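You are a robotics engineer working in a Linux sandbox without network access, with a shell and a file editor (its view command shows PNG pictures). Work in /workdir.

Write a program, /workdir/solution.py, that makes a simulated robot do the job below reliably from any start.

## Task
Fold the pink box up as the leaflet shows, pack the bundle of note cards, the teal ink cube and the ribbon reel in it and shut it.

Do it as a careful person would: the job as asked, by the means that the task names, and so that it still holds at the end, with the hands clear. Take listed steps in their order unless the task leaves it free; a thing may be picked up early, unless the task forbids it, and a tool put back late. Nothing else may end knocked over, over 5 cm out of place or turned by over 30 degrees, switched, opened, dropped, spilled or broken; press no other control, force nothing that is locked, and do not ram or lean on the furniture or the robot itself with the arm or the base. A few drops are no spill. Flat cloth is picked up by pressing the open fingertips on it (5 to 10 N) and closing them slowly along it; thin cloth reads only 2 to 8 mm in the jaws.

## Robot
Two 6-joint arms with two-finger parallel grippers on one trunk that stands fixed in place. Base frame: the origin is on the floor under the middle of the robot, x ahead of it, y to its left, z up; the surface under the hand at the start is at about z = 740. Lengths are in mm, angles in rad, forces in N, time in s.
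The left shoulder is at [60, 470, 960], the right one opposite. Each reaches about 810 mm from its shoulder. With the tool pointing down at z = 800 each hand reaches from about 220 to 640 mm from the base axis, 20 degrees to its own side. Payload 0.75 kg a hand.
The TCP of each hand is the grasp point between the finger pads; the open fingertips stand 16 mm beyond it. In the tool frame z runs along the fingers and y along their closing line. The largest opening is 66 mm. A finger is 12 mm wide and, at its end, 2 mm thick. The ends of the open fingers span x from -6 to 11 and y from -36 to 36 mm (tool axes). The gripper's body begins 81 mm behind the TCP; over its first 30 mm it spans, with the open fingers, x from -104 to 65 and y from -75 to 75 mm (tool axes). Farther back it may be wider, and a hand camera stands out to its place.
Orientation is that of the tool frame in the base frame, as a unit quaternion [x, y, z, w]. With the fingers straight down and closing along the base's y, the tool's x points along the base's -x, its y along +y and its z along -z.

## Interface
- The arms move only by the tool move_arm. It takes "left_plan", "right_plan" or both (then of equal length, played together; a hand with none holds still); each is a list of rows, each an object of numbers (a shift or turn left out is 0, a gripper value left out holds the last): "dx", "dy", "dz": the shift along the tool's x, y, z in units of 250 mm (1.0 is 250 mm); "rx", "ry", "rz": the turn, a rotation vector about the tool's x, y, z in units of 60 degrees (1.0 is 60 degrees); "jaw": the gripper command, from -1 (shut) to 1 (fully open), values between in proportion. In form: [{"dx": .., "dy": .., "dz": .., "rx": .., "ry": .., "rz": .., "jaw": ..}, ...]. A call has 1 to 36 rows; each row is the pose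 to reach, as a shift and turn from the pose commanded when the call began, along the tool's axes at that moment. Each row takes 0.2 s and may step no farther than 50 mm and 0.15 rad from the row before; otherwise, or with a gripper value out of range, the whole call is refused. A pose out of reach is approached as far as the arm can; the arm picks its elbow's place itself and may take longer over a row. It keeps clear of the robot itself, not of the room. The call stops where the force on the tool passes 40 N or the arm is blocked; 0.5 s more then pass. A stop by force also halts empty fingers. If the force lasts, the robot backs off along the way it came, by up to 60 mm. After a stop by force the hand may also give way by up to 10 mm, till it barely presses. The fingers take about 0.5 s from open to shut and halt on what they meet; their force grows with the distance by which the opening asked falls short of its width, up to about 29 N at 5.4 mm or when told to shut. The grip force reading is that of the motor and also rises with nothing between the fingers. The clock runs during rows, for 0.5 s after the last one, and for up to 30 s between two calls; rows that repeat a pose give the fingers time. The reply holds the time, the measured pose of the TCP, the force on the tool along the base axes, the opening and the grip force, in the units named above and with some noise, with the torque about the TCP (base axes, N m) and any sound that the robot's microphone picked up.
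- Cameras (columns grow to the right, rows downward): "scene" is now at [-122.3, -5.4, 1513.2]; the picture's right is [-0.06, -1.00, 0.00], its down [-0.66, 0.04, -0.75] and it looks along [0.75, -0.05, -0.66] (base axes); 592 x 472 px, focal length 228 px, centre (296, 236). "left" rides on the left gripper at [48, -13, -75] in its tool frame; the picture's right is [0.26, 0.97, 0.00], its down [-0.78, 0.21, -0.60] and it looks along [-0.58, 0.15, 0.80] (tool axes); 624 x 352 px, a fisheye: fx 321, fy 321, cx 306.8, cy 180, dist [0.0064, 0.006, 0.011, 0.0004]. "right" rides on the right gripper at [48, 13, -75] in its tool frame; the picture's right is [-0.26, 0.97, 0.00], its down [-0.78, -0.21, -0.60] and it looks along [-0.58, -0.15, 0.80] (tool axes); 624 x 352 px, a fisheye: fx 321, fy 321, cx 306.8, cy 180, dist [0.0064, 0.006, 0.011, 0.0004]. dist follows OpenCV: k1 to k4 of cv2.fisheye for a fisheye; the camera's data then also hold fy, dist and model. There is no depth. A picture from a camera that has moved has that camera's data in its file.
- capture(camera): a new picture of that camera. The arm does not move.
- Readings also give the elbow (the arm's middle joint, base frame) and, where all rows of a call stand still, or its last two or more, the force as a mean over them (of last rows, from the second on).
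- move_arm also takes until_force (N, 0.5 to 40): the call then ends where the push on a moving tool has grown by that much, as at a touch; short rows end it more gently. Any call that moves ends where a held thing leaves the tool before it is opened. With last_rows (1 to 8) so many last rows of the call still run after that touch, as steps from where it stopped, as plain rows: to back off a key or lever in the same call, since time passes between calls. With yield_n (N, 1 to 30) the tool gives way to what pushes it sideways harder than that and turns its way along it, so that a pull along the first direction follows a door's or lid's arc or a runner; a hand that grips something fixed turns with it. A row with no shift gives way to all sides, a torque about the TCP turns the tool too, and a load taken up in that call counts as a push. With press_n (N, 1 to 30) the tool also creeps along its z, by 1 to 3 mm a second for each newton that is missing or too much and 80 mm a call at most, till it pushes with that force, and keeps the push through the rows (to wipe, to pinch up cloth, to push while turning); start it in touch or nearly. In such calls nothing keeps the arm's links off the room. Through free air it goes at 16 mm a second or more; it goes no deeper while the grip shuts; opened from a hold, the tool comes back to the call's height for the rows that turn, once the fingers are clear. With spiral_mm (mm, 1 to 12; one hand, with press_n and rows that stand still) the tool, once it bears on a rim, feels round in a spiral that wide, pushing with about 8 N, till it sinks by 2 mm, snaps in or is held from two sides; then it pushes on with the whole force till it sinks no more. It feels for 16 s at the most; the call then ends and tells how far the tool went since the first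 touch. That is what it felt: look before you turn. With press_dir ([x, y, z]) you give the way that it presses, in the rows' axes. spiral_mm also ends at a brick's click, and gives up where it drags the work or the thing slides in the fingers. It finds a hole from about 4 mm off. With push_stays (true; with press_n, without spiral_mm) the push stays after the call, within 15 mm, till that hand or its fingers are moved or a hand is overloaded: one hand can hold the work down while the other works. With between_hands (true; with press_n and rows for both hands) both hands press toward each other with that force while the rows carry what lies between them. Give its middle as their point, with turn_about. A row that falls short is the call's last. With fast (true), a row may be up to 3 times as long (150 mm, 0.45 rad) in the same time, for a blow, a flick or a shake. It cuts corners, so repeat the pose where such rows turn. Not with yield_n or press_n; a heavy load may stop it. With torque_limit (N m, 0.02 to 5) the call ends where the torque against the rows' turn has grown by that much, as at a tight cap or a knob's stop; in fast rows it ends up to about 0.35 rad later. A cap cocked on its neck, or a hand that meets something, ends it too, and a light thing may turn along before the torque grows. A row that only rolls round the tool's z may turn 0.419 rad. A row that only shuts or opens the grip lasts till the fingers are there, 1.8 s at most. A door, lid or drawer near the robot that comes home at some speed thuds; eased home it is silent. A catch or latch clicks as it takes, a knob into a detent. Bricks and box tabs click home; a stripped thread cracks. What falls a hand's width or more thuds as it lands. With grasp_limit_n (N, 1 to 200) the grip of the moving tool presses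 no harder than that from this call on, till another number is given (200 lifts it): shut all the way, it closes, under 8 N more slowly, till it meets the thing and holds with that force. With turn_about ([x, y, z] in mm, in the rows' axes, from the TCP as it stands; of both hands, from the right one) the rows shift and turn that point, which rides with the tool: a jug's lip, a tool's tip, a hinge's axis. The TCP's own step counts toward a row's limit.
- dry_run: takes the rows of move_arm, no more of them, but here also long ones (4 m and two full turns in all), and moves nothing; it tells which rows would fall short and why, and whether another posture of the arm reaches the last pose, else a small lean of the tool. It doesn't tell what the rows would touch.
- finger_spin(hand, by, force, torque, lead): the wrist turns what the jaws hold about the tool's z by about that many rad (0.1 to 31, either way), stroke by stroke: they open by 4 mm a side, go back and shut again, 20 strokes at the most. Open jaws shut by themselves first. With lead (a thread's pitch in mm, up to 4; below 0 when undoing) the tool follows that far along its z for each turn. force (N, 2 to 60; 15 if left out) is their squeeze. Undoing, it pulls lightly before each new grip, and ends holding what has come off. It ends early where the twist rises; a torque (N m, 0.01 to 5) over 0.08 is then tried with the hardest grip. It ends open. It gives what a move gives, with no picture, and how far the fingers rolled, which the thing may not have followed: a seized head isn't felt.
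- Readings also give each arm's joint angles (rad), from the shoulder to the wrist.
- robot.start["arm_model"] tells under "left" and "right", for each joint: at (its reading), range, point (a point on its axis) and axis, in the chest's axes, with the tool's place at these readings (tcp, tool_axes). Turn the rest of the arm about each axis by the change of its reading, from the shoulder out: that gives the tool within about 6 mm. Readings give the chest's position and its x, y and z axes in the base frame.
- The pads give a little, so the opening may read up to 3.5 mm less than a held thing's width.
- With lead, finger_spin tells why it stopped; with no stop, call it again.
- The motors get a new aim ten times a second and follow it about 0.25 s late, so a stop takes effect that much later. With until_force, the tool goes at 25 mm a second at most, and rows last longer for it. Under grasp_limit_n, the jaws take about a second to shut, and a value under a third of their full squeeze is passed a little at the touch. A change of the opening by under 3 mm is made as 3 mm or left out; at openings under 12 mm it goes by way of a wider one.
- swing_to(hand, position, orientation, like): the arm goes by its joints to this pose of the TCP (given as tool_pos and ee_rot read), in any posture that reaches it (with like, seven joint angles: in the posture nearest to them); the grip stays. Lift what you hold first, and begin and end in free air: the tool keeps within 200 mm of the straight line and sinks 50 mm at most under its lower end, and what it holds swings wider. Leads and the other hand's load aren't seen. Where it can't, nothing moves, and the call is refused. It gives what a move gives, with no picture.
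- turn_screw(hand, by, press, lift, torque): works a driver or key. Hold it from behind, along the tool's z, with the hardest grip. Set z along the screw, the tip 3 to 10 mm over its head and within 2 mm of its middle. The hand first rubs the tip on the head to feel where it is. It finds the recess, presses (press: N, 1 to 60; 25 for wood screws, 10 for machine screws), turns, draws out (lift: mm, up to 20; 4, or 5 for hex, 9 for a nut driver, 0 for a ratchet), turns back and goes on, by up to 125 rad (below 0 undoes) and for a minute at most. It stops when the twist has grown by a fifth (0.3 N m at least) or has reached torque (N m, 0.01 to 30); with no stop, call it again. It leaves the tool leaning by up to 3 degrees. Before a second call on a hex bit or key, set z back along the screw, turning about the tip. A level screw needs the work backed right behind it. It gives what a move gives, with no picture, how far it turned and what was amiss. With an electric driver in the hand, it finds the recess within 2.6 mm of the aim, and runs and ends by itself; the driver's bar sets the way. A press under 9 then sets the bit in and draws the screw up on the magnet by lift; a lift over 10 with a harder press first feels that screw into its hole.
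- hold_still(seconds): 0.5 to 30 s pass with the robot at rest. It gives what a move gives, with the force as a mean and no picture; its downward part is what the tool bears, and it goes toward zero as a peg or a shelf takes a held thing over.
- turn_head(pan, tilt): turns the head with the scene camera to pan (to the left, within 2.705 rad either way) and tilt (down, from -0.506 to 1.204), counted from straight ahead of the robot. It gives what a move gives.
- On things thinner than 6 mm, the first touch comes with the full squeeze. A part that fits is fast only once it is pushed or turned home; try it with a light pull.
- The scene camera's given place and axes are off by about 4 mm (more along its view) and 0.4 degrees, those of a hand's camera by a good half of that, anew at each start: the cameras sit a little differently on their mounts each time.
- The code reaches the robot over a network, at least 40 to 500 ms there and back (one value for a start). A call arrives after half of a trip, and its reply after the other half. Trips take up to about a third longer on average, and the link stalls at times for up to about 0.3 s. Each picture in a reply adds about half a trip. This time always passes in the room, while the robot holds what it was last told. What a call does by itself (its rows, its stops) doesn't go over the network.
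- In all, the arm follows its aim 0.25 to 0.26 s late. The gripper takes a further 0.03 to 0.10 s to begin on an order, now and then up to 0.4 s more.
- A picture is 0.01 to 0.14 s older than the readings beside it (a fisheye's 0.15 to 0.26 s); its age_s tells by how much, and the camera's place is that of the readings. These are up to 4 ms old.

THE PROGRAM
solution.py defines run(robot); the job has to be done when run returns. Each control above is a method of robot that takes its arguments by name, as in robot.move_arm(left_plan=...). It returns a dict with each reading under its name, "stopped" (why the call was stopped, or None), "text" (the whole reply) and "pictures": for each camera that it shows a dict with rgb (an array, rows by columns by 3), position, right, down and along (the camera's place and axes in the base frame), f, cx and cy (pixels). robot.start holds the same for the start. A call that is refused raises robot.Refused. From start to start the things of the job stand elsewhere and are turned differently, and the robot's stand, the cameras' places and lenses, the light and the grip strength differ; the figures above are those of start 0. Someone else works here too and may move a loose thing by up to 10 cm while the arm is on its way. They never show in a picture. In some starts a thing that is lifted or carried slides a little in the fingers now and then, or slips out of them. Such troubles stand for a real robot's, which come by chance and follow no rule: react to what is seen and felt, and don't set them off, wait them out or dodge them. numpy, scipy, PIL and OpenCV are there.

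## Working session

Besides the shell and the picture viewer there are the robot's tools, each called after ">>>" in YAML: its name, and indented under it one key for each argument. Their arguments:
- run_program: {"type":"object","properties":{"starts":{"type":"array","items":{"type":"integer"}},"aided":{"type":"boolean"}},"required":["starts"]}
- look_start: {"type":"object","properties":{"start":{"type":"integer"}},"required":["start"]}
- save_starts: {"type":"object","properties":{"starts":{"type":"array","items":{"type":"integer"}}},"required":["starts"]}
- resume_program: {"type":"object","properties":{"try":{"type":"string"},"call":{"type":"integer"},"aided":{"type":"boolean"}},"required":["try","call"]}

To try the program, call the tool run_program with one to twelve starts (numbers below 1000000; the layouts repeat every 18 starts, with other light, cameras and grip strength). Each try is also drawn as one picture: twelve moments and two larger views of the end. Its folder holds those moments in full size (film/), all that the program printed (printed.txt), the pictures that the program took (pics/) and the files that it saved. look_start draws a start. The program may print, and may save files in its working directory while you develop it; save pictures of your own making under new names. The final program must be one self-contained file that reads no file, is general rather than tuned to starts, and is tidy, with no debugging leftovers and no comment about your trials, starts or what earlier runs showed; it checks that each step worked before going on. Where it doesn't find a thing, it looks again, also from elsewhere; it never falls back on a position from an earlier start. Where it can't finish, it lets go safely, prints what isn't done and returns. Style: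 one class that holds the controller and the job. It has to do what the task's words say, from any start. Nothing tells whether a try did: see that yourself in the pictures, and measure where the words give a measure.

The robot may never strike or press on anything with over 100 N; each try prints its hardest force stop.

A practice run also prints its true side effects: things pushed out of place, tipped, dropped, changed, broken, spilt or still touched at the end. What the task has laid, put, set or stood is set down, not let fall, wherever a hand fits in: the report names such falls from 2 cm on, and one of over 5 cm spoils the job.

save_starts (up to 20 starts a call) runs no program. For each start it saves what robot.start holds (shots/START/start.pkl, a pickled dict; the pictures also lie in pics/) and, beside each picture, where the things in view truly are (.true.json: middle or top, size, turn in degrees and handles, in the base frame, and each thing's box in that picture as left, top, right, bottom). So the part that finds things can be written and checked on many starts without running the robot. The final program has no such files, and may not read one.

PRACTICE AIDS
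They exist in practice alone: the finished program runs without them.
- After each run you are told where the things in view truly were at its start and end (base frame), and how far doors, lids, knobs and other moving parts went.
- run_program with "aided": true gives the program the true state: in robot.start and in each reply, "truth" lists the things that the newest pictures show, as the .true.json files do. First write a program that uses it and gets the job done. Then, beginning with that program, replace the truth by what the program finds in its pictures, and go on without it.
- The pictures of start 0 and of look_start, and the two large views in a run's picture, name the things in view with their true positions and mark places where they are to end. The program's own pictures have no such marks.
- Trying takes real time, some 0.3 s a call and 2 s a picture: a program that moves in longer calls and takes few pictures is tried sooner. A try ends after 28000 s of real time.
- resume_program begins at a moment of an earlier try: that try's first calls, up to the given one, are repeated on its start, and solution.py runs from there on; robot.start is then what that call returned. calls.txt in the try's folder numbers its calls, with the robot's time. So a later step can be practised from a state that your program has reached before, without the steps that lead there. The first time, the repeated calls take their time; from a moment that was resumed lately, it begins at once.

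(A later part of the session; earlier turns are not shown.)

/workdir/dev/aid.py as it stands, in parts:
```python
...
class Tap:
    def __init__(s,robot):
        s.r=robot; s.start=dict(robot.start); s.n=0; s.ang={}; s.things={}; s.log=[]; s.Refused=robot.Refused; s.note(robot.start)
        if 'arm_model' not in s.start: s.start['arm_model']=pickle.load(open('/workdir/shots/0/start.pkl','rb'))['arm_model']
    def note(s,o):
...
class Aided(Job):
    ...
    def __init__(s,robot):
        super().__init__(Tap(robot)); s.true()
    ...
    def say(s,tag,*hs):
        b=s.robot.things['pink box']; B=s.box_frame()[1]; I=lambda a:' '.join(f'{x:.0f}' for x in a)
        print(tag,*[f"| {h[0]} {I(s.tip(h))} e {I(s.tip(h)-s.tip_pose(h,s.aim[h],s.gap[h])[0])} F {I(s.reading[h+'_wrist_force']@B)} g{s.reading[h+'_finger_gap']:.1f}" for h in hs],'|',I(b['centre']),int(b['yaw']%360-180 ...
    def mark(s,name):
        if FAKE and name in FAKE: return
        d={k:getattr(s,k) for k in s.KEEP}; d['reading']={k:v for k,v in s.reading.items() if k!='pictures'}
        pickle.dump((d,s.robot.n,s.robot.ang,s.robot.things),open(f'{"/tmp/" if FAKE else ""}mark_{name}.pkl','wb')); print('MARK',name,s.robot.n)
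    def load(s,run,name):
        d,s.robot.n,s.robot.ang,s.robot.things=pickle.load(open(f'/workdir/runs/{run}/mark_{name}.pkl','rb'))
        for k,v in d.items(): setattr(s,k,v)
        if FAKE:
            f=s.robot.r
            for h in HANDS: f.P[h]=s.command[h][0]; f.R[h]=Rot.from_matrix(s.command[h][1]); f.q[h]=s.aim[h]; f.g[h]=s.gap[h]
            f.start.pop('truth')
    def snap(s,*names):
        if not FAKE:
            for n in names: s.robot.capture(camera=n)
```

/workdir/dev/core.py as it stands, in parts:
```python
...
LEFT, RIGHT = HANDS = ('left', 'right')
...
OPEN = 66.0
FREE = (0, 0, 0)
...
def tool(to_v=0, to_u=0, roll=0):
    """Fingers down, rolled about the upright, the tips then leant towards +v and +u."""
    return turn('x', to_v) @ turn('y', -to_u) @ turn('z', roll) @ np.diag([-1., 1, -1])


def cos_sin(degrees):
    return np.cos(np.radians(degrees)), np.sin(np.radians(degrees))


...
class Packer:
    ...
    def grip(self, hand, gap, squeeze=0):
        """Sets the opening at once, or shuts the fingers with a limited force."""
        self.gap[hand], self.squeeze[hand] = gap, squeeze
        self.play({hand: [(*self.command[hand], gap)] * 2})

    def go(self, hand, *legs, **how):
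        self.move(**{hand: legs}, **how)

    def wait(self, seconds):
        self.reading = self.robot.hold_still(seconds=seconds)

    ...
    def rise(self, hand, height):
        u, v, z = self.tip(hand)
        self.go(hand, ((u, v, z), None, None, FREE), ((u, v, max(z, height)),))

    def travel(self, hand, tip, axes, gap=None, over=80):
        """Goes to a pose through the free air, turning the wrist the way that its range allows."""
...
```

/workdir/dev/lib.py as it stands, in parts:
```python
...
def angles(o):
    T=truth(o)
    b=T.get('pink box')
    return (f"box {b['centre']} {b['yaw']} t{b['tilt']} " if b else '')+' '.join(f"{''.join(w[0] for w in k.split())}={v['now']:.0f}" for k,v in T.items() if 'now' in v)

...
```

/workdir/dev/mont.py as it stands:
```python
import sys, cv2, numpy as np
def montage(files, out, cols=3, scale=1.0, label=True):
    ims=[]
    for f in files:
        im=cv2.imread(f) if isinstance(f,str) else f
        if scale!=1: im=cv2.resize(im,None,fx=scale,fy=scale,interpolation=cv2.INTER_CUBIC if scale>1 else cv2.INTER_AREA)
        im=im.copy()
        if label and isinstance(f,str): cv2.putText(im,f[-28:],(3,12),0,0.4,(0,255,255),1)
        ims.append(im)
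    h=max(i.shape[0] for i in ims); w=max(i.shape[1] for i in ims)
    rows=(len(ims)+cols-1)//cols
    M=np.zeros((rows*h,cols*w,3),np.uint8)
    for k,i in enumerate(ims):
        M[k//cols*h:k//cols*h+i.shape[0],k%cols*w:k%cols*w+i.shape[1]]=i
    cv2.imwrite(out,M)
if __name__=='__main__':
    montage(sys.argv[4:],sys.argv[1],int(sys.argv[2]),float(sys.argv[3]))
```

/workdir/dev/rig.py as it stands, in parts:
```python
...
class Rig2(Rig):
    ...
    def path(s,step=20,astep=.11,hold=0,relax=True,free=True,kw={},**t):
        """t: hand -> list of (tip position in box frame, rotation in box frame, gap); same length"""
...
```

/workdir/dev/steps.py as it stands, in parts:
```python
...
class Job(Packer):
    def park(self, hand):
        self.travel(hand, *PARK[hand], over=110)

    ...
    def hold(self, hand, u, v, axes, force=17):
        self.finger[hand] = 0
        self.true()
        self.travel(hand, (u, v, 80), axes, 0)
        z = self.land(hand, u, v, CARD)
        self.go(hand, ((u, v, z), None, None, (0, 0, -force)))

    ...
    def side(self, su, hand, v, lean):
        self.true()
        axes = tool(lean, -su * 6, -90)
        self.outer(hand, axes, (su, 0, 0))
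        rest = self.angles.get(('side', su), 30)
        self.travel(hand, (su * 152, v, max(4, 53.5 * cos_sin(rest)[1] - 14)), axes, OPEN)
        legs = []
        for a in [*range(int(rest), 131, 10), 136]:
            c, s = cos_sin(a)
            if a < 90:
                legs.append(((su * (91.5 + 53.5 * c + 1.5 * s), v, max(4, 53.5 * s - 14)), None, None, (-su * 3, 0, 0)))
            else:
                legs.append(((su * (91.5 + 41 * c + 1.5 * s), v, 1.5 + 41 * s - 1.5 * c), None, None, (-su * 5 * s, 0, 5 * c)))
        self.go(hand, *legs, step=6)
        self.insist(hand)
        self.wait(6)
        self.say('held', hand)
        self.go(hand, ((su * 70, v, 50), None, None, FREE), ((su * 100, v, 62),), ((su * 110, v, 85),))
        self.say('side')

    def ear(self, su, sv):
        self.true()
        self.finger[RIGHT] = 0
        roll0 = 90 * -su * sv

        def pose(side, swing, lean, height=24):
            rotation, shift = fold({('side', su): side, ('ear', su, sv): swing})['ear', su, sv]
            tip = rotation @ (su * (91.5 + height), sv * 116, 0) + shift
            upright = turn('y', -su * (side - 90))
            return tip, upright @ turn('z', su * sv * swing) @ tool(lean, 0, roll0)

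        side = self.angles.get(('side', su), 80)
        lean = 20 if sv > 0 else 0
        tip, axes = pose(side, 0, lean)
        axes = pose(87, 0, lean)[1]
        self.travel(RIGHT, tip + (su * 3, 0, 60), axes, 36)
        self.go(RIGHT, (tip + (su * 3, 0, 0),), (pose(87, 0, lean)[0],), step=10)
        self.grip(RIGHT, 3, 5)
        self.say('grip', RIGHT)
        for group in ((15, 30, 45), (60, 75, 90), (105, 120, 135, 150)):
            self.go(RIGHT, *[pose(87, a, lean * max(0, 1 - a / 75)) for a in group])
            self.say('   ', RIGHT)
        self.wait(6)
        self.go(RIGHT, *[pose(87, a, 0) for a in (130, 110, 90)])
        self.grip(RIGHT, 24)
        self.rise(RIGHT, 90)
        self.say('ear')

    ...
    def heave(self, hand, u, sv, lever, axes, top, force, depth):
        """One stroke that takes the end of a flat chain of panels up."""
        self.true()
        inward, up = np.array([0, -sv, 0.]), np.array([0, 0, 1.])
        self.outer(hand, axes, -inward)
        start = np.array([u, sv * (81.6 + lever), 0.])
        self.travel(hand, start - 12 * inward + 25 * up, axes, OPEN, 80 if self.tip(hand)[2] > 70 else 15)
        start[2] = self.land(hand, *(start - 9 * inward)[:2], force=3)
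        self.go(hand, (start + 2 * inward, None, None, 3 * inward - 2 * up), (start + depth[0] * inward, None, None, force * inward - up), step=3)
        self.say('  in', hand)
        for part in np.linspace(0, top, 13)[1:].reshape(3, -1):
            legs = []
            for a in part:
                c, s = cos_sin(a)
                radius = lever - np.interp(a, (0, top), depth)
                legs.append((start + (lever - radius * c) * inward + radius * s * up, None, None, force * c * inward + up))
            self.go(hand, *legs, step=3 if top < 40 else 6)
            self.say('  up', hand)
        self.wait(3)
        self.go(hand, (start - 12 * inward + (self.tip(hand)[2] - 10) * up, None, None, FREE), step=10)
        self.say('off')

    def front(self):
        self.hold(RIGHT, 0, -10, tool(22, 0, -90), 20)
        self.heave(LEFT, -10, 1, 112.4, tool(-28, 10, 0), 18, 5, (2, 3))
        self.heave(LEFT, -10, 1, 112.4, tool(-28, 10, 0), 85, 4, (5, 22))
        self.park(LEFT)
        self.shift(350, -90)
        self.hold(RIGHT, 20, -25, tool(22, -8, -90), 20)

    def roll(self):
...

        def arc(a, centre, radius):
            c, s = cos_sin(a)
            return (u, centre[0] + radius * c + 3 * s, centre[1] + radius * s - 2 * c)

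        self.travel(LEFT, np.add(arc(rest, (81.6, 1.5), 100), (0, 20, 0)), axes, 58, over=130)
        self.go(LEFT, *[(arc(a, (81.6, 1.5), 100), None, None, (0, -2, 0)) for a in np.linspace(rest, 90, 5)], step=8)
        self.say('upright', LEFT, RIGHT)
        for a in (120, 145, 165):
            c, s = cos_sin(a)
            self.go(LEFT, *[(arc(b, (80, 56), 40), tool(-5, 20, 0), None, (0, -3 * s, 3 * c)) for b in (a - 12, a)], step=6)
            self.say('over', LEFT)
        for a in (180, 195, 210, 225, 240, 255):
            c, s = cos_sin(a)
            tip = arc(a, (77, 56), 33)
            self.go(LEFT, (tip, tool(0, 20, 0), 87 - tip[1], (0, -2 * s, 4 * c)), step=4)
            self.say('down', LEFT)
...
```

>>> resume_program:
  try: "047_start5"
  call: 175
  aided: true

```text
start 5: the program ran to its end; ended at 672 s after 58 calls; force stops 0; side effects: none; picture: runs/050_start5/film.png
truly, at the start (base frame, mm): pink box middle [409.0, -114.0, 741.0], turned -176.0 degrees; bundle of note cards middle [460.0, 163.0, 757.0], turned -86.0 degrees; pink box inside top [409.0, -116.0, 743.0], turned -176.0 degrees; teal ink cube middle [369.0, 157.0, 757.0], turned -86.0 degrees; ribbon reel middle [293.0, 151.0, 757.0], turned -86.0 degrees; order board middle [383.0, 158.0, 744.0], turned -86.0 degrees; folded yellow t-shirt middle [381.0, 411.0, 792.0], turned -90.0 degrees; pink box inner wall middle [398.0, 53.0, 741.0], turned to -0.0 degrees (shut 90.0, open 0.0); folded yellow t-shirt middle [387.0, 405.0, 771.0], turned -89.0 degrees; pink box wall top middle [400.0, 23.0, 741.0], turned to -0.0 degrees (shut 90.0, open 0.0); pink box right side middle [291.0, -122.0, 741.0], turned to 0.0 degrees (shut 90.0, open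 0.0); pink box right front ear middle [284.0, -15.0, 741.0], turned to -0.0 degrees (shut 90.0, open 0.0); folded yellow t-shirt middle [390.0, 409.0, 750.0], turned -91.0 degrees; pink box front wall middle [402.0, -6.0, 741.0], turned to -0.0 degrees (shut 90.0, open 0.0); pink box right back ear middle [298.0, -230.0, 741.0], turned to 0.0 degrees (shut 90.0, open 0.0); pink box left front ear middle [520.0, 1.0, 741.0], turned to -0.0 degrees (shut 90.0, open 0.0)
truly, at the end (base frame, mm): pink box middle [353.0, -97.0, 741.0], turned 179.0 degrees; bundle of note cards middle [460.0, 163.0, 757.0], turned -86.0 degrees; pink box inside top [353.0, -98.0, 743.0], turned 179.0 degrees; teal ink cube middle [369.0, 157.0, 757.0], turned -86.0 degrees; ribbon reel middle [293.0, 151.0, 757.0], turned -86.0 degrees; pink box lid flap middle [348.0, -406.0, 742.0], turned to 0.4 degrees (shut 90.0, open 0.0); pink box lid middle [350.0, -308.0, 742.0], turned to -0.0 degrees (shut 90.0, open 0.0); order board middle [383.0, 158.0, 744.0], turned -86.0 degrees; pink box left lid wing middle [457.0, -313.0, 742.0], turned to 0.2 degrees (shut 90.0, open 0.0); folded yellow t-shirt middle [381.0, 411.0, 792.0], turned -90.0 degrees; pink box right lid wing middle [242.0, -309.0, 742.0], turned to 0.2 degrees (shut 90.0, open 0.0); folded yellow t-shirt middle [387.0, 405.0, 771.0], turned -89.0 degrees; pink box wall top middle [355.0, 17.0, 787.0], turned to 30.8 degrees (shut 90.0, open 0.0); pink box back wall middle [351.0, -205.0, 742.0], turned to 0.0 degrees (shut 90.0, open 0.0); folded yellow t-shirt middle [390.0, 409.0, 750.0], turned -91.0 degrees; pink box left back ear middle [419.0, -178.0, 773.0], turned to 85.9 degrees (shut 90.0, open 0.0)
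truly, parts that move: pink box inner wall turns from 90 (shut) to 0 (open) degrees: -0 at the start, -0 to 121.9 on the way, 69.3 at the end; pink box wall top turns from 90 (shut) to 0 (open) degrees: -0 at the start, -0.1 to 58.7 on the way, 30.8 at the end; pink box right side turns from 90 (shut) to 0 (open) degrees: 0 at the start, 0 to 87.7 on the way, 81.3 at the end; pink box right front ear turns from 90 (shut) to 0 (open) degrees: -0 at the start, -0 to 110.2 on the way, 86.9 at the end; pink box front wall turns from 90 (shut) to 0 (open) degrees: -0 at the start, -0 to 93.1 on the way, 53 at the end; pink box right back ear turns from 90 (shut) to 0 (open) degrees: 0 at the start, 0 to 88.2 on the way, 87.4 at the end; pink box left front ear turns from 90 (shut) to 0 (open) degrees: -0 at the start, -0 to 107.6 on the way, 85.6 at the end; pink box lid flap turns from 90 (shut) to 0 (open) degrees: 0 at the start, 0 to 0.4 on the way, 0.4 at the end
t=6 rs=81 rfe=87 fw=8 rbe=88 lfe=86 lbe=86 ls=80
  up | l -8 184 39 e 2 -1 4 F -2 6 -7 g66.0 | 406 -178 741 -1  iw=8 wt=9 rs=81 rfe=87 fw=12 rbe=88 lfe=86 lbe=86 ls=80
off | 406 -178 741 -1  rs=81 rfe=87 rbe=88 lfe=86 lbe=86 ls=80
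[land l -0.3]   in | l -8 192 1 e 2 3 0 F -15 25 11 g66.0 | 406 -179 741 -1  rs=81 rfe=87 rbe=88 lfe=86 lbe=86 ls=80
  up | l -7 170 54 e 3 -2 5 F -1 5 -8 g66.0 | 407 -180 741 -2  iw=10 wt=11 rs=81 rfe=87 fw=24 rbe=88 lfe=86 lbe=86 ls=80
  up | l -9 133 82 e 1 -1 1 F -13 20 0 g66.0 | 407 -180 741 -2  iw=8 wt=9 rs=81 rfe=87 fw=52 rbe=88 lfe=86 lbe=86 ls=80
  up | l -8 88 93 e 2 -1 2 F -16 26 1 g66.0 | 407 -180 741 -2  iw=6 wt=7 rs=81 rfe=88 fw=82 rbe=88 lfe=88 lbe=86 ls=80
off | 407 -180 741 -2  rs=81 rfe=87 fw=44 rbe=88 lfe=86 lbe=86 ls=80
shifted | 352 -92 742 0  rs=81 rfe=87 fw=43 rbe=88 lfe=86 lbe=86 ls=80
[land r -0.8] MARK lifted 210
upright | l -34 84 101 e 1 -1 -1 F -6 15 0 g57.5 | r 20 -31 4 e 1 -5 -0 F 5 3 10 g0.0 | 354 -95 741 -1  iw=4 wt=4 rs=81 rfe=89 fw=87 rbe=88 lfe=89 lbe=86 ls=80
over | l -34 61 94 e 1 -1 2 F -7 19 5 g57.1 | 354 -95 741 -1  iw=12 wt=15 rs=81 rfe=109 fw=93 rbe=88 lfe=106 lbe=86 ls=79
over | l -34 48 83 e 1 -1 2 F -6 17 4 g57.5 | 354 -95 741 -1  iw=13 wt=39 rs=81 rfe=110 fw=93 rbe=88 lfe=106 lbe=86 ls=79
over | l -34 41 71 e 1 -1 3 F -7 18 8 g57.1 | 354 -95 741 -1  iw=18 wt=53 rs=81 rfe=110 fw=93 rbe=88 lfe=108 lbe=86 ls=80
down | l -34 42 65 e 1 -2 7 F -9 20 11 g42.5 | 354 -95 741 -1  iw=32 wt=50 rs=82 rfe=107 fw=93 rbe=88 lfe=107 lbe=86 ls=81
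down | l -34 42 61 e 1 -3 12 F -1 -3 19 g42.2 | 354 -95 741 -1  iw=48 wt=43 rs=82 rfe=106 fw=92 rbe=88 lfe=106 lbe=86 ls=82
down | l -34 42 59 e 1 -5 18 F -2 -3 25 g41.8 | 354 -95 741 -1  iw=52 wt=42 rs=82 rfe=106 fw=92 rbe=88 lfe=106 lbe=86 ls=82
down | l -34 43 57 e 1 -8 23 F -6 8 23 g35.7 | 354 -95 741 -1  iw=62 wt=37 rs=83 rfe=104 fw=92 rbe=88 lfe=104 lbe=86 ls=83
down | l -33 45 55 e 2 -13 27 F 0 -10 20 g33.7 | 354 -95 741 -1  iw=77 wt=28 rs=84 rfe=102 fw=91 rbe=88 lfe=102 lbe=86 ls=84
down | l -33 54 54 e 2 -12 29 F 1 -10 14 g25.5 | 354 -96 741 -1  iw=93 wt=21 rs=85 rfe=98 fw=91 rbe=88 lfe=98 lbe=86 ls=85
shut | l -33 72 30 e 2 -7 10 F 1 -0 1 g22.4 | 354 -94 741 -1  iw=107 wt=48 rs=86 rfe=90 fw=89 rbe=88 lfe=90 lbe=86 ls=86
squeezed | l -33 74 28 e 2 -4 8 F 3 -7 3 g8.2 | 354 -98 743 -1 t1 iw=121 wt=59 rs=88 rfe=90 fw=90 rbe=88 lfe=90 lbe=86 ls=88
left | 351 -82 777 -1 t11 iw=97 wt=39 rs=87 rfe=89 fw=86 rbe=88 lfe=89 l=4 bw=4 lbe=86 ls=87
MARK front 232
```

```bash
cd /workdir; python3 - <<'E'
s=open('dev/steps.py').read()
a=s.index("        for a in (120, 145, 165):")
s=s[:a]+'''        axes = tool(-3, 20, 0)
        self.go(LEFT, *[(arc(a, (80, 56), 40), axes, None, (0, -2, -1)) for a in (105, 120, 135, 150)], step=6)
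        self.say('over', LEFT)
        for v, z, gap in ((47, 73, 52), (54, 68, 46), (53, 60, 46), (52, 52, 40), (53, 44, 35), (57, 36, 29), (64, 28, 21), (71, 24, 14)):
            self.go(LEFT, ((u, v, z), None, gap, (0, 1, -3)), step=4)
            self.say('down', LEFT)
        self.finger[LEFT] = 0
        self.go(LEFT, ((u, 78.3, 24), tool(0, 20, 0), None, FREE), step=3)
        self.say('shut', LEFT)
        self.grip(LEFT, 9, 200)
        self.wait(1)
        self.say('squeezed', LEFT)
        self.go(LEFT, ((u, 78.3, 16), None, None, (0, 0, -8)), step=2)
        self.say('pressed', LEFT)
        self.go(LEFT, (None, None, None, FREE))
        self.grip(LEFT, OPEN)
        self.rise(LEFT, 90)
        self.say('left')
'''
open('dev/steps.py','w').write(s)
E
cat > solution.py <<'E'
import sys; sys.path.insert(0,'/workdir/dev')
from aid import *
L,R=HANDS
def run(robot):
    g=Aided(robot); g.load('050_start5','lifted')
    g.roll()
    g.park(L); g.park(R); g.mark('front')
    g.snap('scene')
E
python3 dev/fk.py 5
```

```text
fake done 22 calls 46 s
```

>>> resume_program:
  try: "050_start5"
  call: 210
  aided: true

```text
start 5: the program ran to its end; ended at 672 s after 23 calls; force stops 0; side effects: none; picture: runs/051_start5/film.png
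truly, at the start (base frame, mm): pink box middle [409.0, -114.0, 741.0], turned -176.0 degrees; bundle of note cards middle [460.0, 163.0, 757.0], turned -86.0 degrees; pink box inside top [409.0, -116.0, 743.0], turned -176.0 degrees; teal ink cube middle [369.0, 157.0, 757.0], turned -86.0 degrees; ribbon reel middle [293.0, 151.0, 757.0], turned -86.0 degrees; order board middle [383.0, 158.0, 744.0], turned -86.0 degrees; folded yellow t-shirt middle [381.0, 411.0, 792.0], turned -90.0 degrees; pink box inner wall middle [398.0, 53.0, 741.0], turned to -0.0 degrees (shut 90.0, open 0.0); folded yellow t-shirt middle [387.0, 405.0, 771.0], turned -89.0 degrees; pink box wall top middle [400.0, 23.0, 741.0], turned to -0.0 degrees (shut 90.0, open 0.0); pink box right side middle [291.0, -122.0, 741.0], turned to 0.0 degrees (shut 90.0, open 0.0); pink box right front ear middle [284.0, -15.0, 741.0], turned to -0.0 degrees (shut 90.0, open 0.0); folded yellow t-shirt middle [390.0, 409.0, 750.0], turned -91.0 degrees; pink box front wall middle [402.0, -6.0, 741.0], turned to -0.0 degrees (shut 90.0, open 0.0); pink box right back ear middle [298.0, -230.0, 741.0], turned to 0.0 degrees (shut 90.0, open 0.0); pink box left front ear middle [520.0, 1.0, 741.0], turned to -0.0 degrees (shut 90.0, open 0.0)
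truly, at the end (base frame, mm): pink box middle [354.0, -95.0, 741.0], turned 179.0 degrees; bundle of note cards middle [460.0, 163.0, 757.0], turned -86.0 degrees; pink box inside top [354.0, -97.0, 743.0], turned 179.0 degrees; teal ink cube middle [369.0, 157.0, 757.0], turned -86.0 degrees; ribbon reel middle [293.0, 151.0, 757.0], turned -86.0 degrees; pink box lid flap middle [348.0, -405.0, 742.0], turned to 0.0 degrees (shut 90.0, open 0.0); pink box lid middle [350.0, -306.0, 742.0], turned to -0.0 degrees (shut 90.0, open 0.0); order board middle [383.0, 158.0, 744.0], turned -86.0 degrees; pink box left lid wing middle [457.0, -312.0, 742.0], turned to 0.2 degrees (shut 90.0, open 0.0); folded yellow t-shirt middle [381.0, 411.0, 792.0], turned -90.0 degrees; pink box right lid wing middle [242.0, -307.0, 742.0], turned to 0.1 degrees (shut 90.0, open 0.0); folded yellow t-shirt middle [387.0, 405.0, 771.0], turned -89.0 degrees; pink box wall top middle [356.0, 19.0, 787.0], turned to 39.9 degrees (shut 90.0, open 0.0); pink box back wall middle [352.0, -203.0, 742.0], turned to 0.0 degrees (shut 90.0, open 0.0); folded yellow t-shirt middle [390.0, 409.0, 750.0], turned -91.0 degrees; pink box inner wall middle [356.0, -5.0, 801.0], turned to 64.6 degrees (shut 90.0, open 0.0)
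truly, parts that move: pink box inner wall turns from 90 (shut) to 0 (open) degrees: -0 at the start, -0 to 111.5 on the way, 64.6 at the end; pink box wall top turns from 90 (shut) to 0 (open) degrees: -0 at the start, -0.1 to 73.2 on the way, 39.9 at the end; pink box right side turns from 90 (shut) to 0 (open) degrees: 0 at the start, 0 to 88.3 on the way, 81.3 at the end; pink box right front ear turns from 90 (shut) to 0 (open) degrees: -0 at the start, -0 to 109.6 on the way, 86.8 at the end; pink box front wall turns from 90 (shut) to 0 (open) degrees: -0 at the start, -0 to 93.1 on the way, 52.2 at the end; pink box right back ear turns from 90 (shut) to 0 (open) degrees: 0 at the start, 0 to 88.2 on the way, 88 at the end; pink box left front ear turns from 90 (shut) to 0 (open) degrees: -0 at the start, -0 to 106.3 on the way, 85.6 at the end; pink box lid flap turns from 90 (shut) to 0 (open) degrees: 0 at the start, 0 to 0 on the way, 0 at the end
upright | l -34 83 101 e 1 -1 -0 F -5 15 0 g57.5 | r 20 -32 4 e 1 -6 -0 F 6 3 10 g0.0 | 354 -95 741 -1  iw=4 wt=5 rs=81 rfe=89 fw=87 rbe=88 lfe=89 lbe=86 ls=80
over | l -34 45 79 e 1 -2 1 F -7 18 4 g57.5 | 354 -95 741 -1  iw=13 wt=45 rs=81 rfe=110 fw=93 rbe=88 lfe=106 lbe=86 ls=79
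down | l -34 44 74 e 1 -3 1 F -4 11 4 g51.3 | 354 -95 741 -1  iw=12 wt=53 rs=81 rfe=105 fw=92 rbe=88 lfe=104 lbe=86 ls=80
down | l -34 51 73 e 1 -3 5 F 6 -18 1 g46.6 | 354 -95 741 -1  iw=11 wt=54 rs=81 rfe=101 fw=91 rbe=88 lfe=101 lbe=86 ls=80
down | l -34 49 66 e 1 -4 6 F -7 12 10 g46.9 | 354 -95 741 -1  iw=14 wt=63 rs=83 rfe=104 fw=92 rbe=88 lfe=105 lbe=86 ls=83
down | l -34 48 61 e 1 -4 9 F -9 20 13 g40.8 | 354 -96 741 -1  iw=29 wt=60 rs=84 rfe=104 fw=92 rbe=88 lfe=104 lbe=86 ls=84
down | l -33 47 58 e 2 -6 14 F -10 18 17 g34.7 | 354 -96 741 -1  iw=33 wt=62 rs=85 rfe=104 fw=91 rbe=88 lfe=104 lbe=86 ls=85
down | l -34 49 55 e 2 -8 19 F -1 -5 21 g30.9 | 354 -96 741 -1  iw=52 wt=52 rs=86 rfe=102 fw=91 rbe=88 lfe=102 lbe=86 ls=86
down | l -34 62 30 e 1 -2 2 F 2 -10 7 g21.1 | 354 -96 741 -1  iw=89 wt=72 rs=88 rfe=90 fw=89 rbe=88 lfe=90 lbe=86 ls=88
down | l -34 68 28 e 1 -3 4 F 6 -19 -2 g13.3 | 354 -95 741 -1  iw=99 wt=73 rs=88 rfe=90 fw=89 rbe=88 lfe=90 lbe=86 ls=88
shut | l -34 76 28 e 1 -2 4 F 1 -0 -1 g13.3 | 354 -94 741 -1  iw=99 wt=73 rs=88 rfe=90 fw=89 rbe=88 lfe=90 lbe=86 ls=88
squeezed | l -34 77 28 e 1 -2 4 F 1 -2 1 g8.5 | 354 -95 741 -1  iw=111 wt=68 rs=88 rfe=90 fw=90 rbe=88 lfe=90 lbe=86 ls=88
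pressed | l -34 76 28 e 1 -2 12 F 2 -6 25 g8.5 | 354 -95 741 -1  iw=111 wt=69 rs=88 rfe=90 fw=90 rbe=88 lfe=90 lbe=86 ls=88
left | 354 -95 741 -1  iw=65 wt=40 rs=81 rfe=87 fw=52 rbe=88 lfe=86 lbe=86 ls=80
MARK front 232
```

```bash
cd /workdir; python3 - <<'E'
s=open('dev/steps.py').read()
a=s.index("        self.grip(LEFT, 9, 200)")
s=s[:a]+'''        self.grip(LEFT, 9, 5)
        self.wait(1)
        self.say('squeezed', LEFT)
'''
open('dev/steps.py','w').write(s)
E
cat > solution.py <<'E'
import sys; sys.path.insert(0,'/workdir/dev')
from aid import *
L,R=HANDS
def run(robot):
    g=Aided(robot); g.load('050_start5','lifted')
    g.roll(); g.mark('rolled')
    g.travel(R,(45,20,50),tool(35,-15,90),66); g.snap('right','left')
    g.travel(R,(60,77,80),tool(30,-30,90),0)
    for f in (4,8,14,20):
        g.go(R,((60,77,57),None,None,(0,0,-f)),step=4); g.say('press',R,L)
    g.snap('right')
    g.grip(L,40); g.say('open',R,L)
    g.rise(R,90); g.say('up',R)
E
python3 dev/fk.py 5
```

```text
run:7 11 bracket bracket
run:8 13 bracket bracket
run:10 12 bracket rail
run:12 12 bracket rail
run:13 12 bracket rail
fake done 25 calls 52 s
```

>>> resume_program:
  try: "050_start5"
  call: 210
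  aided: true

```text
start 5: the program ran to its end; ended at 679 s after 28 calls; force stops 0; side effects: order box inner is still touched; picture: runs/052_start5/film.png
truly, at the start (base frame, mm): pink box middle [409.0, -114.0, 741.0], turned -176.0 degrees; bundle of note cards middle [460.0, 163.0, 757.0], turned -86.0 degrees; pink box inside top [409.0, -116.0, 743.0], turned -176.0 degrees; teal ink cube middle [369.0, 157.0, 757.0], turned -86.0 degrees; ribbon reel middle [293.0, 151.0, 757.0], turned -86.0 degrees; order board middle [383.0, 158.0, 744.0], turned -86.0 degrees; folded yellow t-shirt middle [381.0, 411.0, 792.0], turned -90.0 degrees; pink box inner wall middle [398.0, 53.0, 741.0], turned to -0.0 degrees (shut 90.0, open 0.0); folded yellow t-shirt middle [387.0, 405.0, 771.0], turned -89.0 degrees; pink box wall top middle [400.0, 23.0, 741.0], turned to -0.0 degrees (shut 90.0, open 0.0); pink box right side middle [291.0, -122.0, 741.0], turned to 0.0 degrees (shut 90.0, open 0.0); pink box right front ear middle [284.0, -15.0, 741.0], turned to -0.0 degrees (shut 90.0, open 0.0); folded yellow t-shirt middle [390.0, 409.0, 750.0], turned -91.0 degrees; pink box front wall middle [402.0, -6.0, 741.0], turned to -0.0 degrees (shut 90.0, open 0.0); pink box right back ear middle [298.0, -230.0, 741.0], turned to 0.0 degrees (shut 90.0, open 0.0); pink box left front ear middle [520.0, 1.0, 741.0], turned to -0.0 degrees (shut 90.0, open 0.0)
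truly, at the end (base frame, mm): pink box middle [352.0, -96.0, 741.0], turned 177.0 degrees; bundle of note cards middle [460.0, 163.0, 757.0], turned -86.0 degrees; pink box inside top [352.0, -98.0, 743.0], turned 177.0 degrees; teal ink cube middle [369.0, 157.0, 757.0], turned -86.0 degrees; ribbon reel middle [293.0, 151.0, 757.0], turned -86.0 degrees; pink box right front ear middle [293.0, -14.0, 770.0], turned to 89.4 degrees (shut 90.0, open 0.0); pink box wall top middle [356.0, -16.0, 797.0], turned to 54.1 degrees (shut 90.0, open 0.0); pink box inner wall middle [356.0, -32.0, 776.0], turned to 96.8 degrees (shut 90.0, open 0.0); pink box front wall middle [357.0, -14.0, 768.0], turned to 88.4 degrees (shut 90.0, open 0.0); pink box left front ear middle [420.0, -21.0, 770.0], turned to 89.4 degrees (shut 90.0, open 0.0); pink box right side middle [259.0, -91.0, 768.0], turned to 86.6 degrees (shut 90.0, open 0.0); pink box left side middle [445.0, -101.0, 768.0], turned to 86.6 degrees (shut 90.0, open 0.0); pink box right back ear middle [285.0, -172.0, 770.0], turned to 87.9 degrees (shut 90.0, open 0.0); pink box left back ear middle [412.0, -179.0, 770.0], turned to 86.2 degrees (shut 90.0, open 0.0); order board middle [383.0, 158.0, 744.0], turned -86.0 degrees; pink box back wall middle [347.0, -204.0, 741.0], turned to 0.0 degrees (shut 90.0, open 0.0)
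truly, parts that move: pink box inner wall turns from 90 (shut) to 0 (open) degrees: -0 at the start, -0 to 113.1 on the way, 96.8 at the end; pink box wall top turns from 90 (shut) to 0 (open) degrees: -0 at the start, -0 to 67.6 on the way, 54.1 at the end; pink box right side turns from 90 (shut) to 0 (open) degrees: 0 at the start, 0 to 88 on the way, 86.6 at the end; pink box right front ear turns from 90 (shut) to 0 (open) degrees: -0 at the start, -0 to 109.8 on the way, 89.4 at the end; pink box front wall turns from 90 (shut) to 0 (open) degrees: -0 at the start, -0 to 93.1 on the way, 88.4 at the end; pink box right back ear turns from 90 (shut) to 0 (open) degrees: 0 at the start, 0 to 88.1 on the way, 87.9 at the end; pink box left front ear turns from 90 (shut) to 0 (open) degrees: -0 at the start, -0 to 106.4 on the way, 89.4 at the end; pink box left back ear turns from 90 (shut) to 0 (open) degrees: 86.4 at the start, 86.2 to 86.4 on the way, 86.2 at the end
upright | l -34 83 101 e 1 -1 -0 F -5 16 0 g57.5 | r 20 -31 4 e 1 -6 -0 F 5 3 10 g0.0 | 354 -96 741 -1  iw=4 wt=5 rs=81 rfe=89 fw=87 rbe=88 lfe=89 lbe=86 ls=80
over | l -34 45 79 e 1 -2 2 F -7 18 4 g57.5 | 354 -96 741 -1  iw=13 wt=44 rs=81 rfe=110 fw=93 rbe=88 lfe=106 lbe=86 ls=79
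down | l -34 44 74 e 1 -3 1 F -4 11 5 g51.3 | 354 -96 741 -1  iw=12 wt=53 rs=81 rfe=105 fw=92 rbe=88 lfe=104 lbe=86 ls=80
down | l -34 52 73 e 1 -2 5 F 6 -18 1 g46.6 | 354 -96 741 -1  iw=11 wt=53 rs=81 rfe=101 fw=91 rbe=88 lfe=101 lbe=86 ls=80
down | l -34 49 66 e 1 -4 6 F -7 13 11 g46.6 | 354 -96 741 -1  iw=14 wt=63 rs=83 rfe=104 fw=92 rbe=88 lfe=104 lbe=86 ls=83
down | l -34 48 61 e 1 -4 9 F -10 22 14 g41.1 | 354 -96 741 -1  iw=33 wt=57 rs=84 rfe=104 fw=92 rbe=88 lfe=104 lbe=86 ls=84
down | l -33 48 59 e 2 -5 15 F -7 13 18 g33.7 | 354 -96 741 -1  iw=34 wt=59 rs=85 rfe=103 fw=91 rbe=88 lfe=104 lbe=86 ls=85
down | l -33 49 56 e 2 -8 20 F -1 -4 22 g29.9 | 354 -96 741 -1  iw=51 wt=52 rs=85 rfe=102 fw=91 rbe=88 lfe=102 lbe=86 ls=85
down | l -35 64 26 e 0 -0 -2 F -1 -2 5 g22.1 | 354 -96 741 -1  iw=100 wt=67 rs=88 rfe=90 fw=89 rbe=88 lfe=90 lbe=86 ls=88
down | l -35 68 25 e 0 -3 1 F 6 -19 -4 g14.6 | 354 -95 741 -1  iw=106 wt=68 rs=88 rfe=90 fw=90 rbe=88 lfe=90 lbe=86 ls=88
shut | l -35 75 28 e 0 -3 4 F -1 3 -1 g14.6 | 354 -94 741 -1  iw=105 wt=65 rs=88 rfe=90 fw=89 rbe=88 lfe=90 lbe=86 ls=88
squeezed | l -35 76 28 e 0 -2 4 F -2 4 -0 g12.6 | 354 -94 741 -1  iw=108 wt=65 rs=88 rfe=90 fw=90 rbe=88 lfe=90 lbe=86 ls=88
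MARK rolled 224
press | r 59 80 57 e -1 3 0 F -17 -11 10 g0.0 | l -35 76 28 e 0 -2 4 F 0 0 -0 g12.2 | 353 -96 742 -3  iw=111 wt=64 rs=88 rfe=90 fw=90 rbe=88 lfe=90 lbe=86 ls=88
press | r 59 79 57 e -1 2 0 F 19 17 7 g0.0 | l -34 76 28 e 1 -3 4 F 5 -12 2 g11.6 | 353 -96 741 -3  iw=112 wt=63 rs=88 rfe=90 fw=90 rbe=88 lfe=90 lbe=86 ls=88
press | r 59 78 57 e -1 2 -0 F 3 4 10 g0.0 | l -34 75 28 e 1 -3 4 F 4 -10 1 g11.2 | 353 -96 741 -3  iw=113 wt=63 rs=88 rfe=90 fw=90 rbe=88 lfe=90 lbe=86 ls=88
press | r 59 78 57 e -1 1 -0 F 1 5 15 g0.0 | l -34 75 28 e 1 -3 4 F 3 -8 1 g11.2 | 352 -96 741 -3  iw=113 wt=63 rs=88 rfe=90 fw=90 rbe=88 lfe=90 lbe=86 ls=88
open | r 59 78 57 e -1 1 -0 F 1 6 15 g0.0 | l -35 76 28 e 0 -2 4 F -4 11 -0 g40.5 | 352 -96 741 -3  iw=98 wt=55 rs=88 rfe=90 fw=90 rbe=88 lfe=90 lbe=86 ls=88
up | r 58 81 90 e -1 3 0 F 3 3 -1 g0.0 | 352 -96 741 -3  iw=97 wt=54 rs=87 rfe=89 fw=88 rbe=88 lfe=89 lbe=86 ls=87
```

```bash
cd /workdir; ls runs/052_start5/pics/*.png; python3 dev/mont.py dev/v/a.png 2 1.2 $(ls runs/052_start5/pics/*.png | tail -3)
```

```text
runs/052_start5/pics/280_right.png
runs/052_start5/pics/281_left.png
runs/052_start5/pics/288_right.png
```

View /workdir/dev/v/a.png

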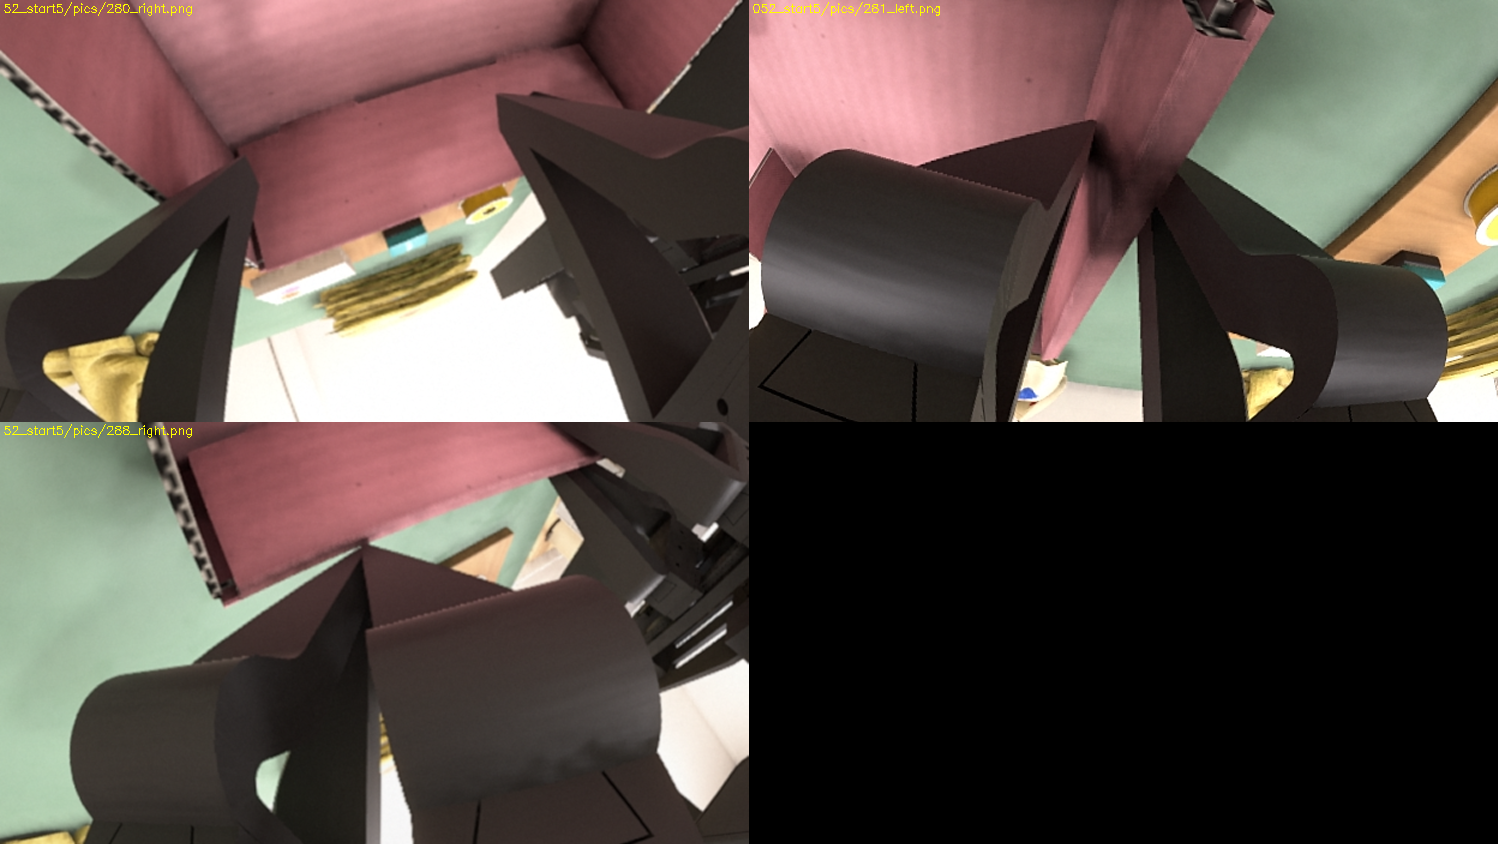

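```bash
cd /workdir; grep -E "(ls|rs)=1[345][0-9]" runs/0*/printed.txt | cut -c1-220 | tail -30; grep -A1 -E "(ls|rs)=1[45][0-9]" runs/0*/printed.txt | cut -c1-200 | tail -20
```

```text
runs/037_start5/printed.txt:over | r [-66.5 -44.8 28.2] e [-3.4 0.2 -2.9] F [-17 -10  8.] g66 | 427 -154 741 3  rfe=-7 rbe=-7 rs=139 ls=74
runs/037_start5/printed.txt:held | r [-65.5 -44.7 27.6] e [-2.4 0.3 -3.5] F [-13 -7  5.] g66 | 427 -154 741 3  rfe=-12 rbe=-12 rs=140 ls=74
runs/046_start5/printed.txt:held | r 62 -40 29 e -0 0 -0 F 2 -0 9 g66.0 | 406 -178 741 -1  lfe=-4 lbe=-4 ls=136
runs/046_start5/printed.txt:held | l -64 67 29 e -5 -1 -3 F -15 12 5 g66.0 | 408 -179 741 -2  rs=137 rfe=-5 rbe=-5 ls=80
runs/037_start5/printed.txt:held | r [-65.5 -44.7 27.6] e [-2.4 0.3 -3.5] F [-13 -7  5.] g66 | 427 -154 741 3  rfe=-12 rbe=-12 rs=140 ls=74
runs/037_start5/printed.txt-side | 427 -154 741 3  rs=82 ls=74
```

```bash
cd /workdir; python3 - <<'E'
s=open('dev/steps.py').read()
a=s.index("        for a in [*range(int(rest), 131, 10), 136]:"); b=s.index("        self.go(hand, ((su * 70, v, 50)")
s=s[:a]+'''        for a in [*range(int(rest), 131, 10), 136, 141, 146, 151, 156]:
            c, s = cos_sin(a)
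            if a < 90:
                legs.append(((su * (91.5 + 53.5 * c + 1.5 * s), v, max(4, 53.5 * s - 14)), None, None, (-su * 3, 0, 0)))
            else:
                legs.append(((su * (91.5 + 41 * c + 1.5 * s), v, 1.5 + 41 * s - 1.5 * c), None, None, (-su * 5 * s, 0, 5 * c)))
            if a > 135:
                self.go(hand, *legs, step=6); legs = []
                self.say('  over', hand)
        self.wait(6)
        self.say('held', hand)
'''+s[b:]
open('dev/steps.py','w').write(s)
E
cat > solution.py <<'E'
import sys; sys.path.insert(0,'/workdir/dev')
from aid import *
L,R=HANDS
def run(robot):
    g=Aided(robot); g.load('046_start5','sides')
    g.hold(L,-25,35,tool(-27,20,150))
    g.side(1,R,-40,10)
    g.park(L)
    g.hold(R,30,25,tool(22,-20,-60))
    g.side(-1,L,68,-32); g.park(L); g.park(R); g.mark('sides')
E
python3 dev/fk.py 5
```

```text
fake done 32 calls 83 s
```

>>> resume_program:
  try: "046_start5"
  call: 106
  aided: true

```text
start 5: the program ran to its end; ended at 386 s after 32 calls; force stops 0; side effects: none; picture: runs/053_start5/film.png
truly, at the start (base frame, mm): pink box middle [409.0, -114.0, 741.0], turned -176.0 degrees; bundle of note cards middle [460.0, 163.0, 757.0], turned -86.0 degrees; pink box inside top [409.0, -116.0, 743.0], turned -176.0 degrees; teal ink cube middle [369.0, 157.0, 757.0], turned -86.0 degrees; ribbon reel middle [293.0, 151.0, 757.0], turned -86.0 degrees; order board middle [383.0, 158.0, 744.0], turned -86.0 degrees; folded yellow t-shirt middle [381.0, 411.0, 792.0], turned -90.0 degrees; pink box inner wall middle [398.0, 53.0, 741.0], turned to -0.0 degrees (shut 90.0, open 0.0); folded yellow t-shirt middle [387.0, 405.0, 771.0], turned -89.0 degrees;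 pink box wall top middle [400.0, 23.0, 741.0], turned to -0.0 degrees (shut 90.0, open 0.0); pink box right side middle [291.0, -122.0, 741.0], turned to 0.0 degrees (shut 90.0, open 0.0); pink box right front ear middle [284.0, -15.0, 741.0], turned to -0.0 degrees (shut 90.0, open 0.0); folded yellow t-shirt middle [390.0, 409.0, 750.0], turned -91.0 degrees; pink box front wall middle [402.0, -6.0, 741.0], turned to -0.0 degrees (shut 90.0, open 0.0); pink box right back ear middle [298.0, -230.0, 741.0], turned to 0.0 degrees (shut 90.0, open 0.0); pink box left front ear middle [520.0, 1.0, 741.0], turned to -0.0 degrees (shut 90.0, open 0.0)
truly, at the end (base frame, mm): pink box middle [410.0, -182.0, 741.0], turned 178.0 degrees; bundle of note cards middle [460.0, 163.0, 757.0], turned -86.0 degrees; pink box inside top [409.0, -183.0, 743.0], turned 178.0 degrees; teal ink cube middle [369.0, 157.0, 757.0], turned -86.0 degrees; ribbon reel middle [293.0, 151.0, 757.0], turned -86.0 degrees; pink box lid flap middle [397.0, -491.0, 742.0], turned to 0.0 degrees (shut 90.0, open 0.0); order board middle [383.0, 158.0, 744.0], turned -86.0 degrees; pink box lid middle [401.0, -393.0, 742.0], turned to -0.0 degrees (shut 90.0, open 0.0); pink box left lid wing middle [508.0, -401.0, 742.0], turned to 0.1 degrees (shut 90.0, open 0.0); pink box right lid wing middle [293.0, -392.0, 742.0], turned to 0.1 degrees (shut 90.0, open 0.0); pink box inner wall middle [417.0, -14.0, 742.0], turned to 0.1 degrees (shut 90.0, open 0.0); pink box left back ear middle [503.0, -293.0, 768.0], turned to -10.3 degrees (shut 90.0, open 0.0); pink box back wall middle [405.0, -290.0, 742.0], turned to 0.0 degrees (shut 90.0, open 0.0); pink box right back ear middle [306.0,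 -284.0, 768.0], turned to -12.5 degrees (shut 90.0, open 0.0); folded yellow t-shirt middle [381.0, 411.0, 792.0], turned -90.0 degrees; pink box wall top middle [415.0, -44.0, 742.0], turned to -0.1 degrees (shut 90.0, open 0.0)
truly, parts that move: pink box inner wall turns from 90 (shut) to 0 (open) degrees: -0 at the start, -0 to 0.1 on the way, 0.1 at the end; pink box wall top turns from 90 (shut) to 0 (open) degrees: -0 at the start, -0.1 to -0 on the way, -0.1 at the end; pink box right side turns from 90 (shut) to 0 (open) degrees: 0 at the start, 0 to 146.9 on the way, 87.4 at the end; pink box right front ear turns from 90 (shut) to 0 (open) degrees: -0 at the start, -28 to -0 on the way, -12.5 at the end; pink box front wall turns from 90 (shut) to 0 (open) degrees: -0 at the start, -0 to 0.1 on the way, 0.1 at the end; pink box right back ear turns from 90 (shut) to 0 (open) degrees: 0 at the start, -27.9 to 0 on the way, -12.5 at the end; pink box left front ear turns from 90 (shut) to 0 (open) degrees: -0 at the start, -26.2 to -0 on the way, -10.3 at the end; pink box lid flap turns from 90 (shut) to 0 (open) degrees: 0 at the start, 0 to 0 on the way, 0 at the end
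[land l -0.4]   over | r 63 -39 32 e 0 1 1 F 16 7 -4 g66.0 | 407 -178 741 -2  rs=81 ls=135
  over | r 62 -39 30 e 1 1 2 F 10 4 2 g66.0 | 407 -178 741 -2  rs=81 lfe=-5 lbe=-5 ls=137
  over | r 61 -39 30 e 3 1 4 F 10 3 9 g66.0 | 407 -178 741 -2  rs=81 lfe=-8 lbe=-8 ls=138
  over | r 60 -39 27 e 4 1 4 F 3 -1 12 g66.0 | 407 -177 741 -2  rs=81 lfe=-14 lbe=-14 ls=142
  over | r 60 -39 26 e 5 1 7 F 9 2 14 g66.0 | 407 -177 741 -2  rs=81 lfe=-18 lbe=-18 ls=143
held | r 58 -39 25 e 3 1 5 F 5 0 14 g66.0 | 407 -177 741 -2  rs=81 lfe=-26 lbe=-26 ls=146
side | 406 -177 741 -2  rs=81 lfe=-10 lbe=-10 ls=86
[land r -0.3]   over | l -66 71 29 e -3 3 -2 F -18 19 8 g66.0 | 407 -178 741 -2  rs=137 rfe=-5 rbe=-5 lfe=-10 lbe=-10 ls=86
  over | l -64 71 28 e -4 3 -0 F -19 20 10 g66.0 | 408 -179 741 -2  rs=140 rfe=-10 rbe=-10 lfe=-10 lbe=-10 ls=86
  over | l -63 70 27 e -5 2 1 F -19 20 11 g66.0 | 408 -179 741 -2  rs=142 rfe=-15 rbe=-15 lfe=-10 lbe=-10 ls=86
  over | l -61 69 26 e -5 1 3 F -19 21 12 g66.0 | 409 -181 741 -2  rs=144 rfe=-20 rbe=-20 lfe=-10 lbe=-10 ls=86
  over | l -60 68 25 e -5 0 6 F -12 13 14 g66.0 | 410 -181 741 -2  rs=146 rfe=-25 rbe=-25 lfe=-10 lbe=-10 ls=86
held | l -59 68 24 e -5 -0 5 F -10 10 14 g66.0 | 410 -181 741 -2  rs=147 rfe=-28 rbe=-28 lfe=-10 lbe=-10 ls=86
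side | 410 -181 741 -2  rs=87 rfe=-12 rbe=-12 lfe=-10 lbe=-10 ls=86
MARK sides 138
```

```bash
cd /workdir; python3 - <<'E'
s=open('dev/steps.py').read()
a=s.index("        side = self.angles.get(('side', su), 80)"); b=s.index("        self.wait(6)\n        self.go(RIGHT, *[pose(87")
s=s[:a]+'''        lean = 20 if sv > 0 else 0
        tip, axes = pose(88, self.angles.get(('ear', su, sv), -10), lean)
        self.travel(RIGHT, tip + (0, 0, 60), axes, 40)
        self.go(RIGHT, (tip,), step=10)
        self.grip(RIGHT, 3, 5)
        self.go(RIGHT, *[pose(88, a, lean * max(0, 1 - a / 75)) for a in range(0, 151, 15)])
        self.say('   ', RIGHT)
'''+s[b:]
s=s.replace("pose(87, a, 0)","pose(88, a, 0)")
a=s.index("        for v, z, gap in ((47, 73, 52)")
s=s[:a]+'''        for v, z, gap in ((46, 70, 52), (50, 60, 46), (52, 52, 40), (53, 44, 35), (57, 36, 29), (64, 28, 21), (71, 24, 14)):
            self.go(LEFT, ((u, v, z), None, gap, (0, 1, -3)), step=4)
            self.say('down', LEFT)
        self.finger[LEFT] = 0
        self.go(LEFT, ((u, 78.3, 22), tool(0, 20, 0), None, FREE), step=3)
        self.say('shut', LEFT)
        self.mark('rolled')
        self.grip(LEFT, 9, 200)
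        self.wait(1)
        self.say('squeezed', LEFT)
        self.grip(LEFT, OPEN)
        self.rise(LEFT, 90)
        self.say('left')
'''
s=s.replace("            self.say('  up', hand)\n        self.wait(3)","        self.say('  up', hand)\n        self.wait(3)").replace("        self.say('  in', hand)\n","")
open('dev/steps.py','w').write(s)
s=open('dev/aid.py').read()
s=s.replace("' '.join(f'{k}={v:.0f}' for k,v in s.robot.ang.items() if abs(v)>1.5))","' '.join(f'{k}={v:.0f}' for k,v in s.robot.ang.items() if abs(v-s.told.get(k,0))>.9)); s.told.update({k:v for k,v in s.robot.ang.items() if abs(v-s.told.get(k,0))>.9})").replace("    def __init__(s,robot):\n        super()","    told={}\n    def __init__(s,robot):\n        super()")
open('dev/aid.py','w').write(s)
E
cat > solution.py <<'E'
import sys; sys.path.insert(0,'/workdir/dev')
from aid import *
L,R=HANDS
def run(robot):
    g=Aided(robot); g.load('053_start5','sides')
    g.hold(L,0,115,tool(-28,10,90))
    g.ear(1,-1); g.ear(-1,-1)
    g.hold(L,-50,150,tool(-25,20,140)); g.ear(1,1)
    g.park(R); g.hold(L,70,180,tool(-30,0,90))
    g.ear(-1,1); g.park(L); g.mark('ears')
    g.front(); g.mark('lifted'); g.roll()
    g.park(L); g.park(R); g.mark('front')
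    g.snap('scene')
E
python3 dev/fk.py 5
```

```text
fake done 110 calls 301 s
```

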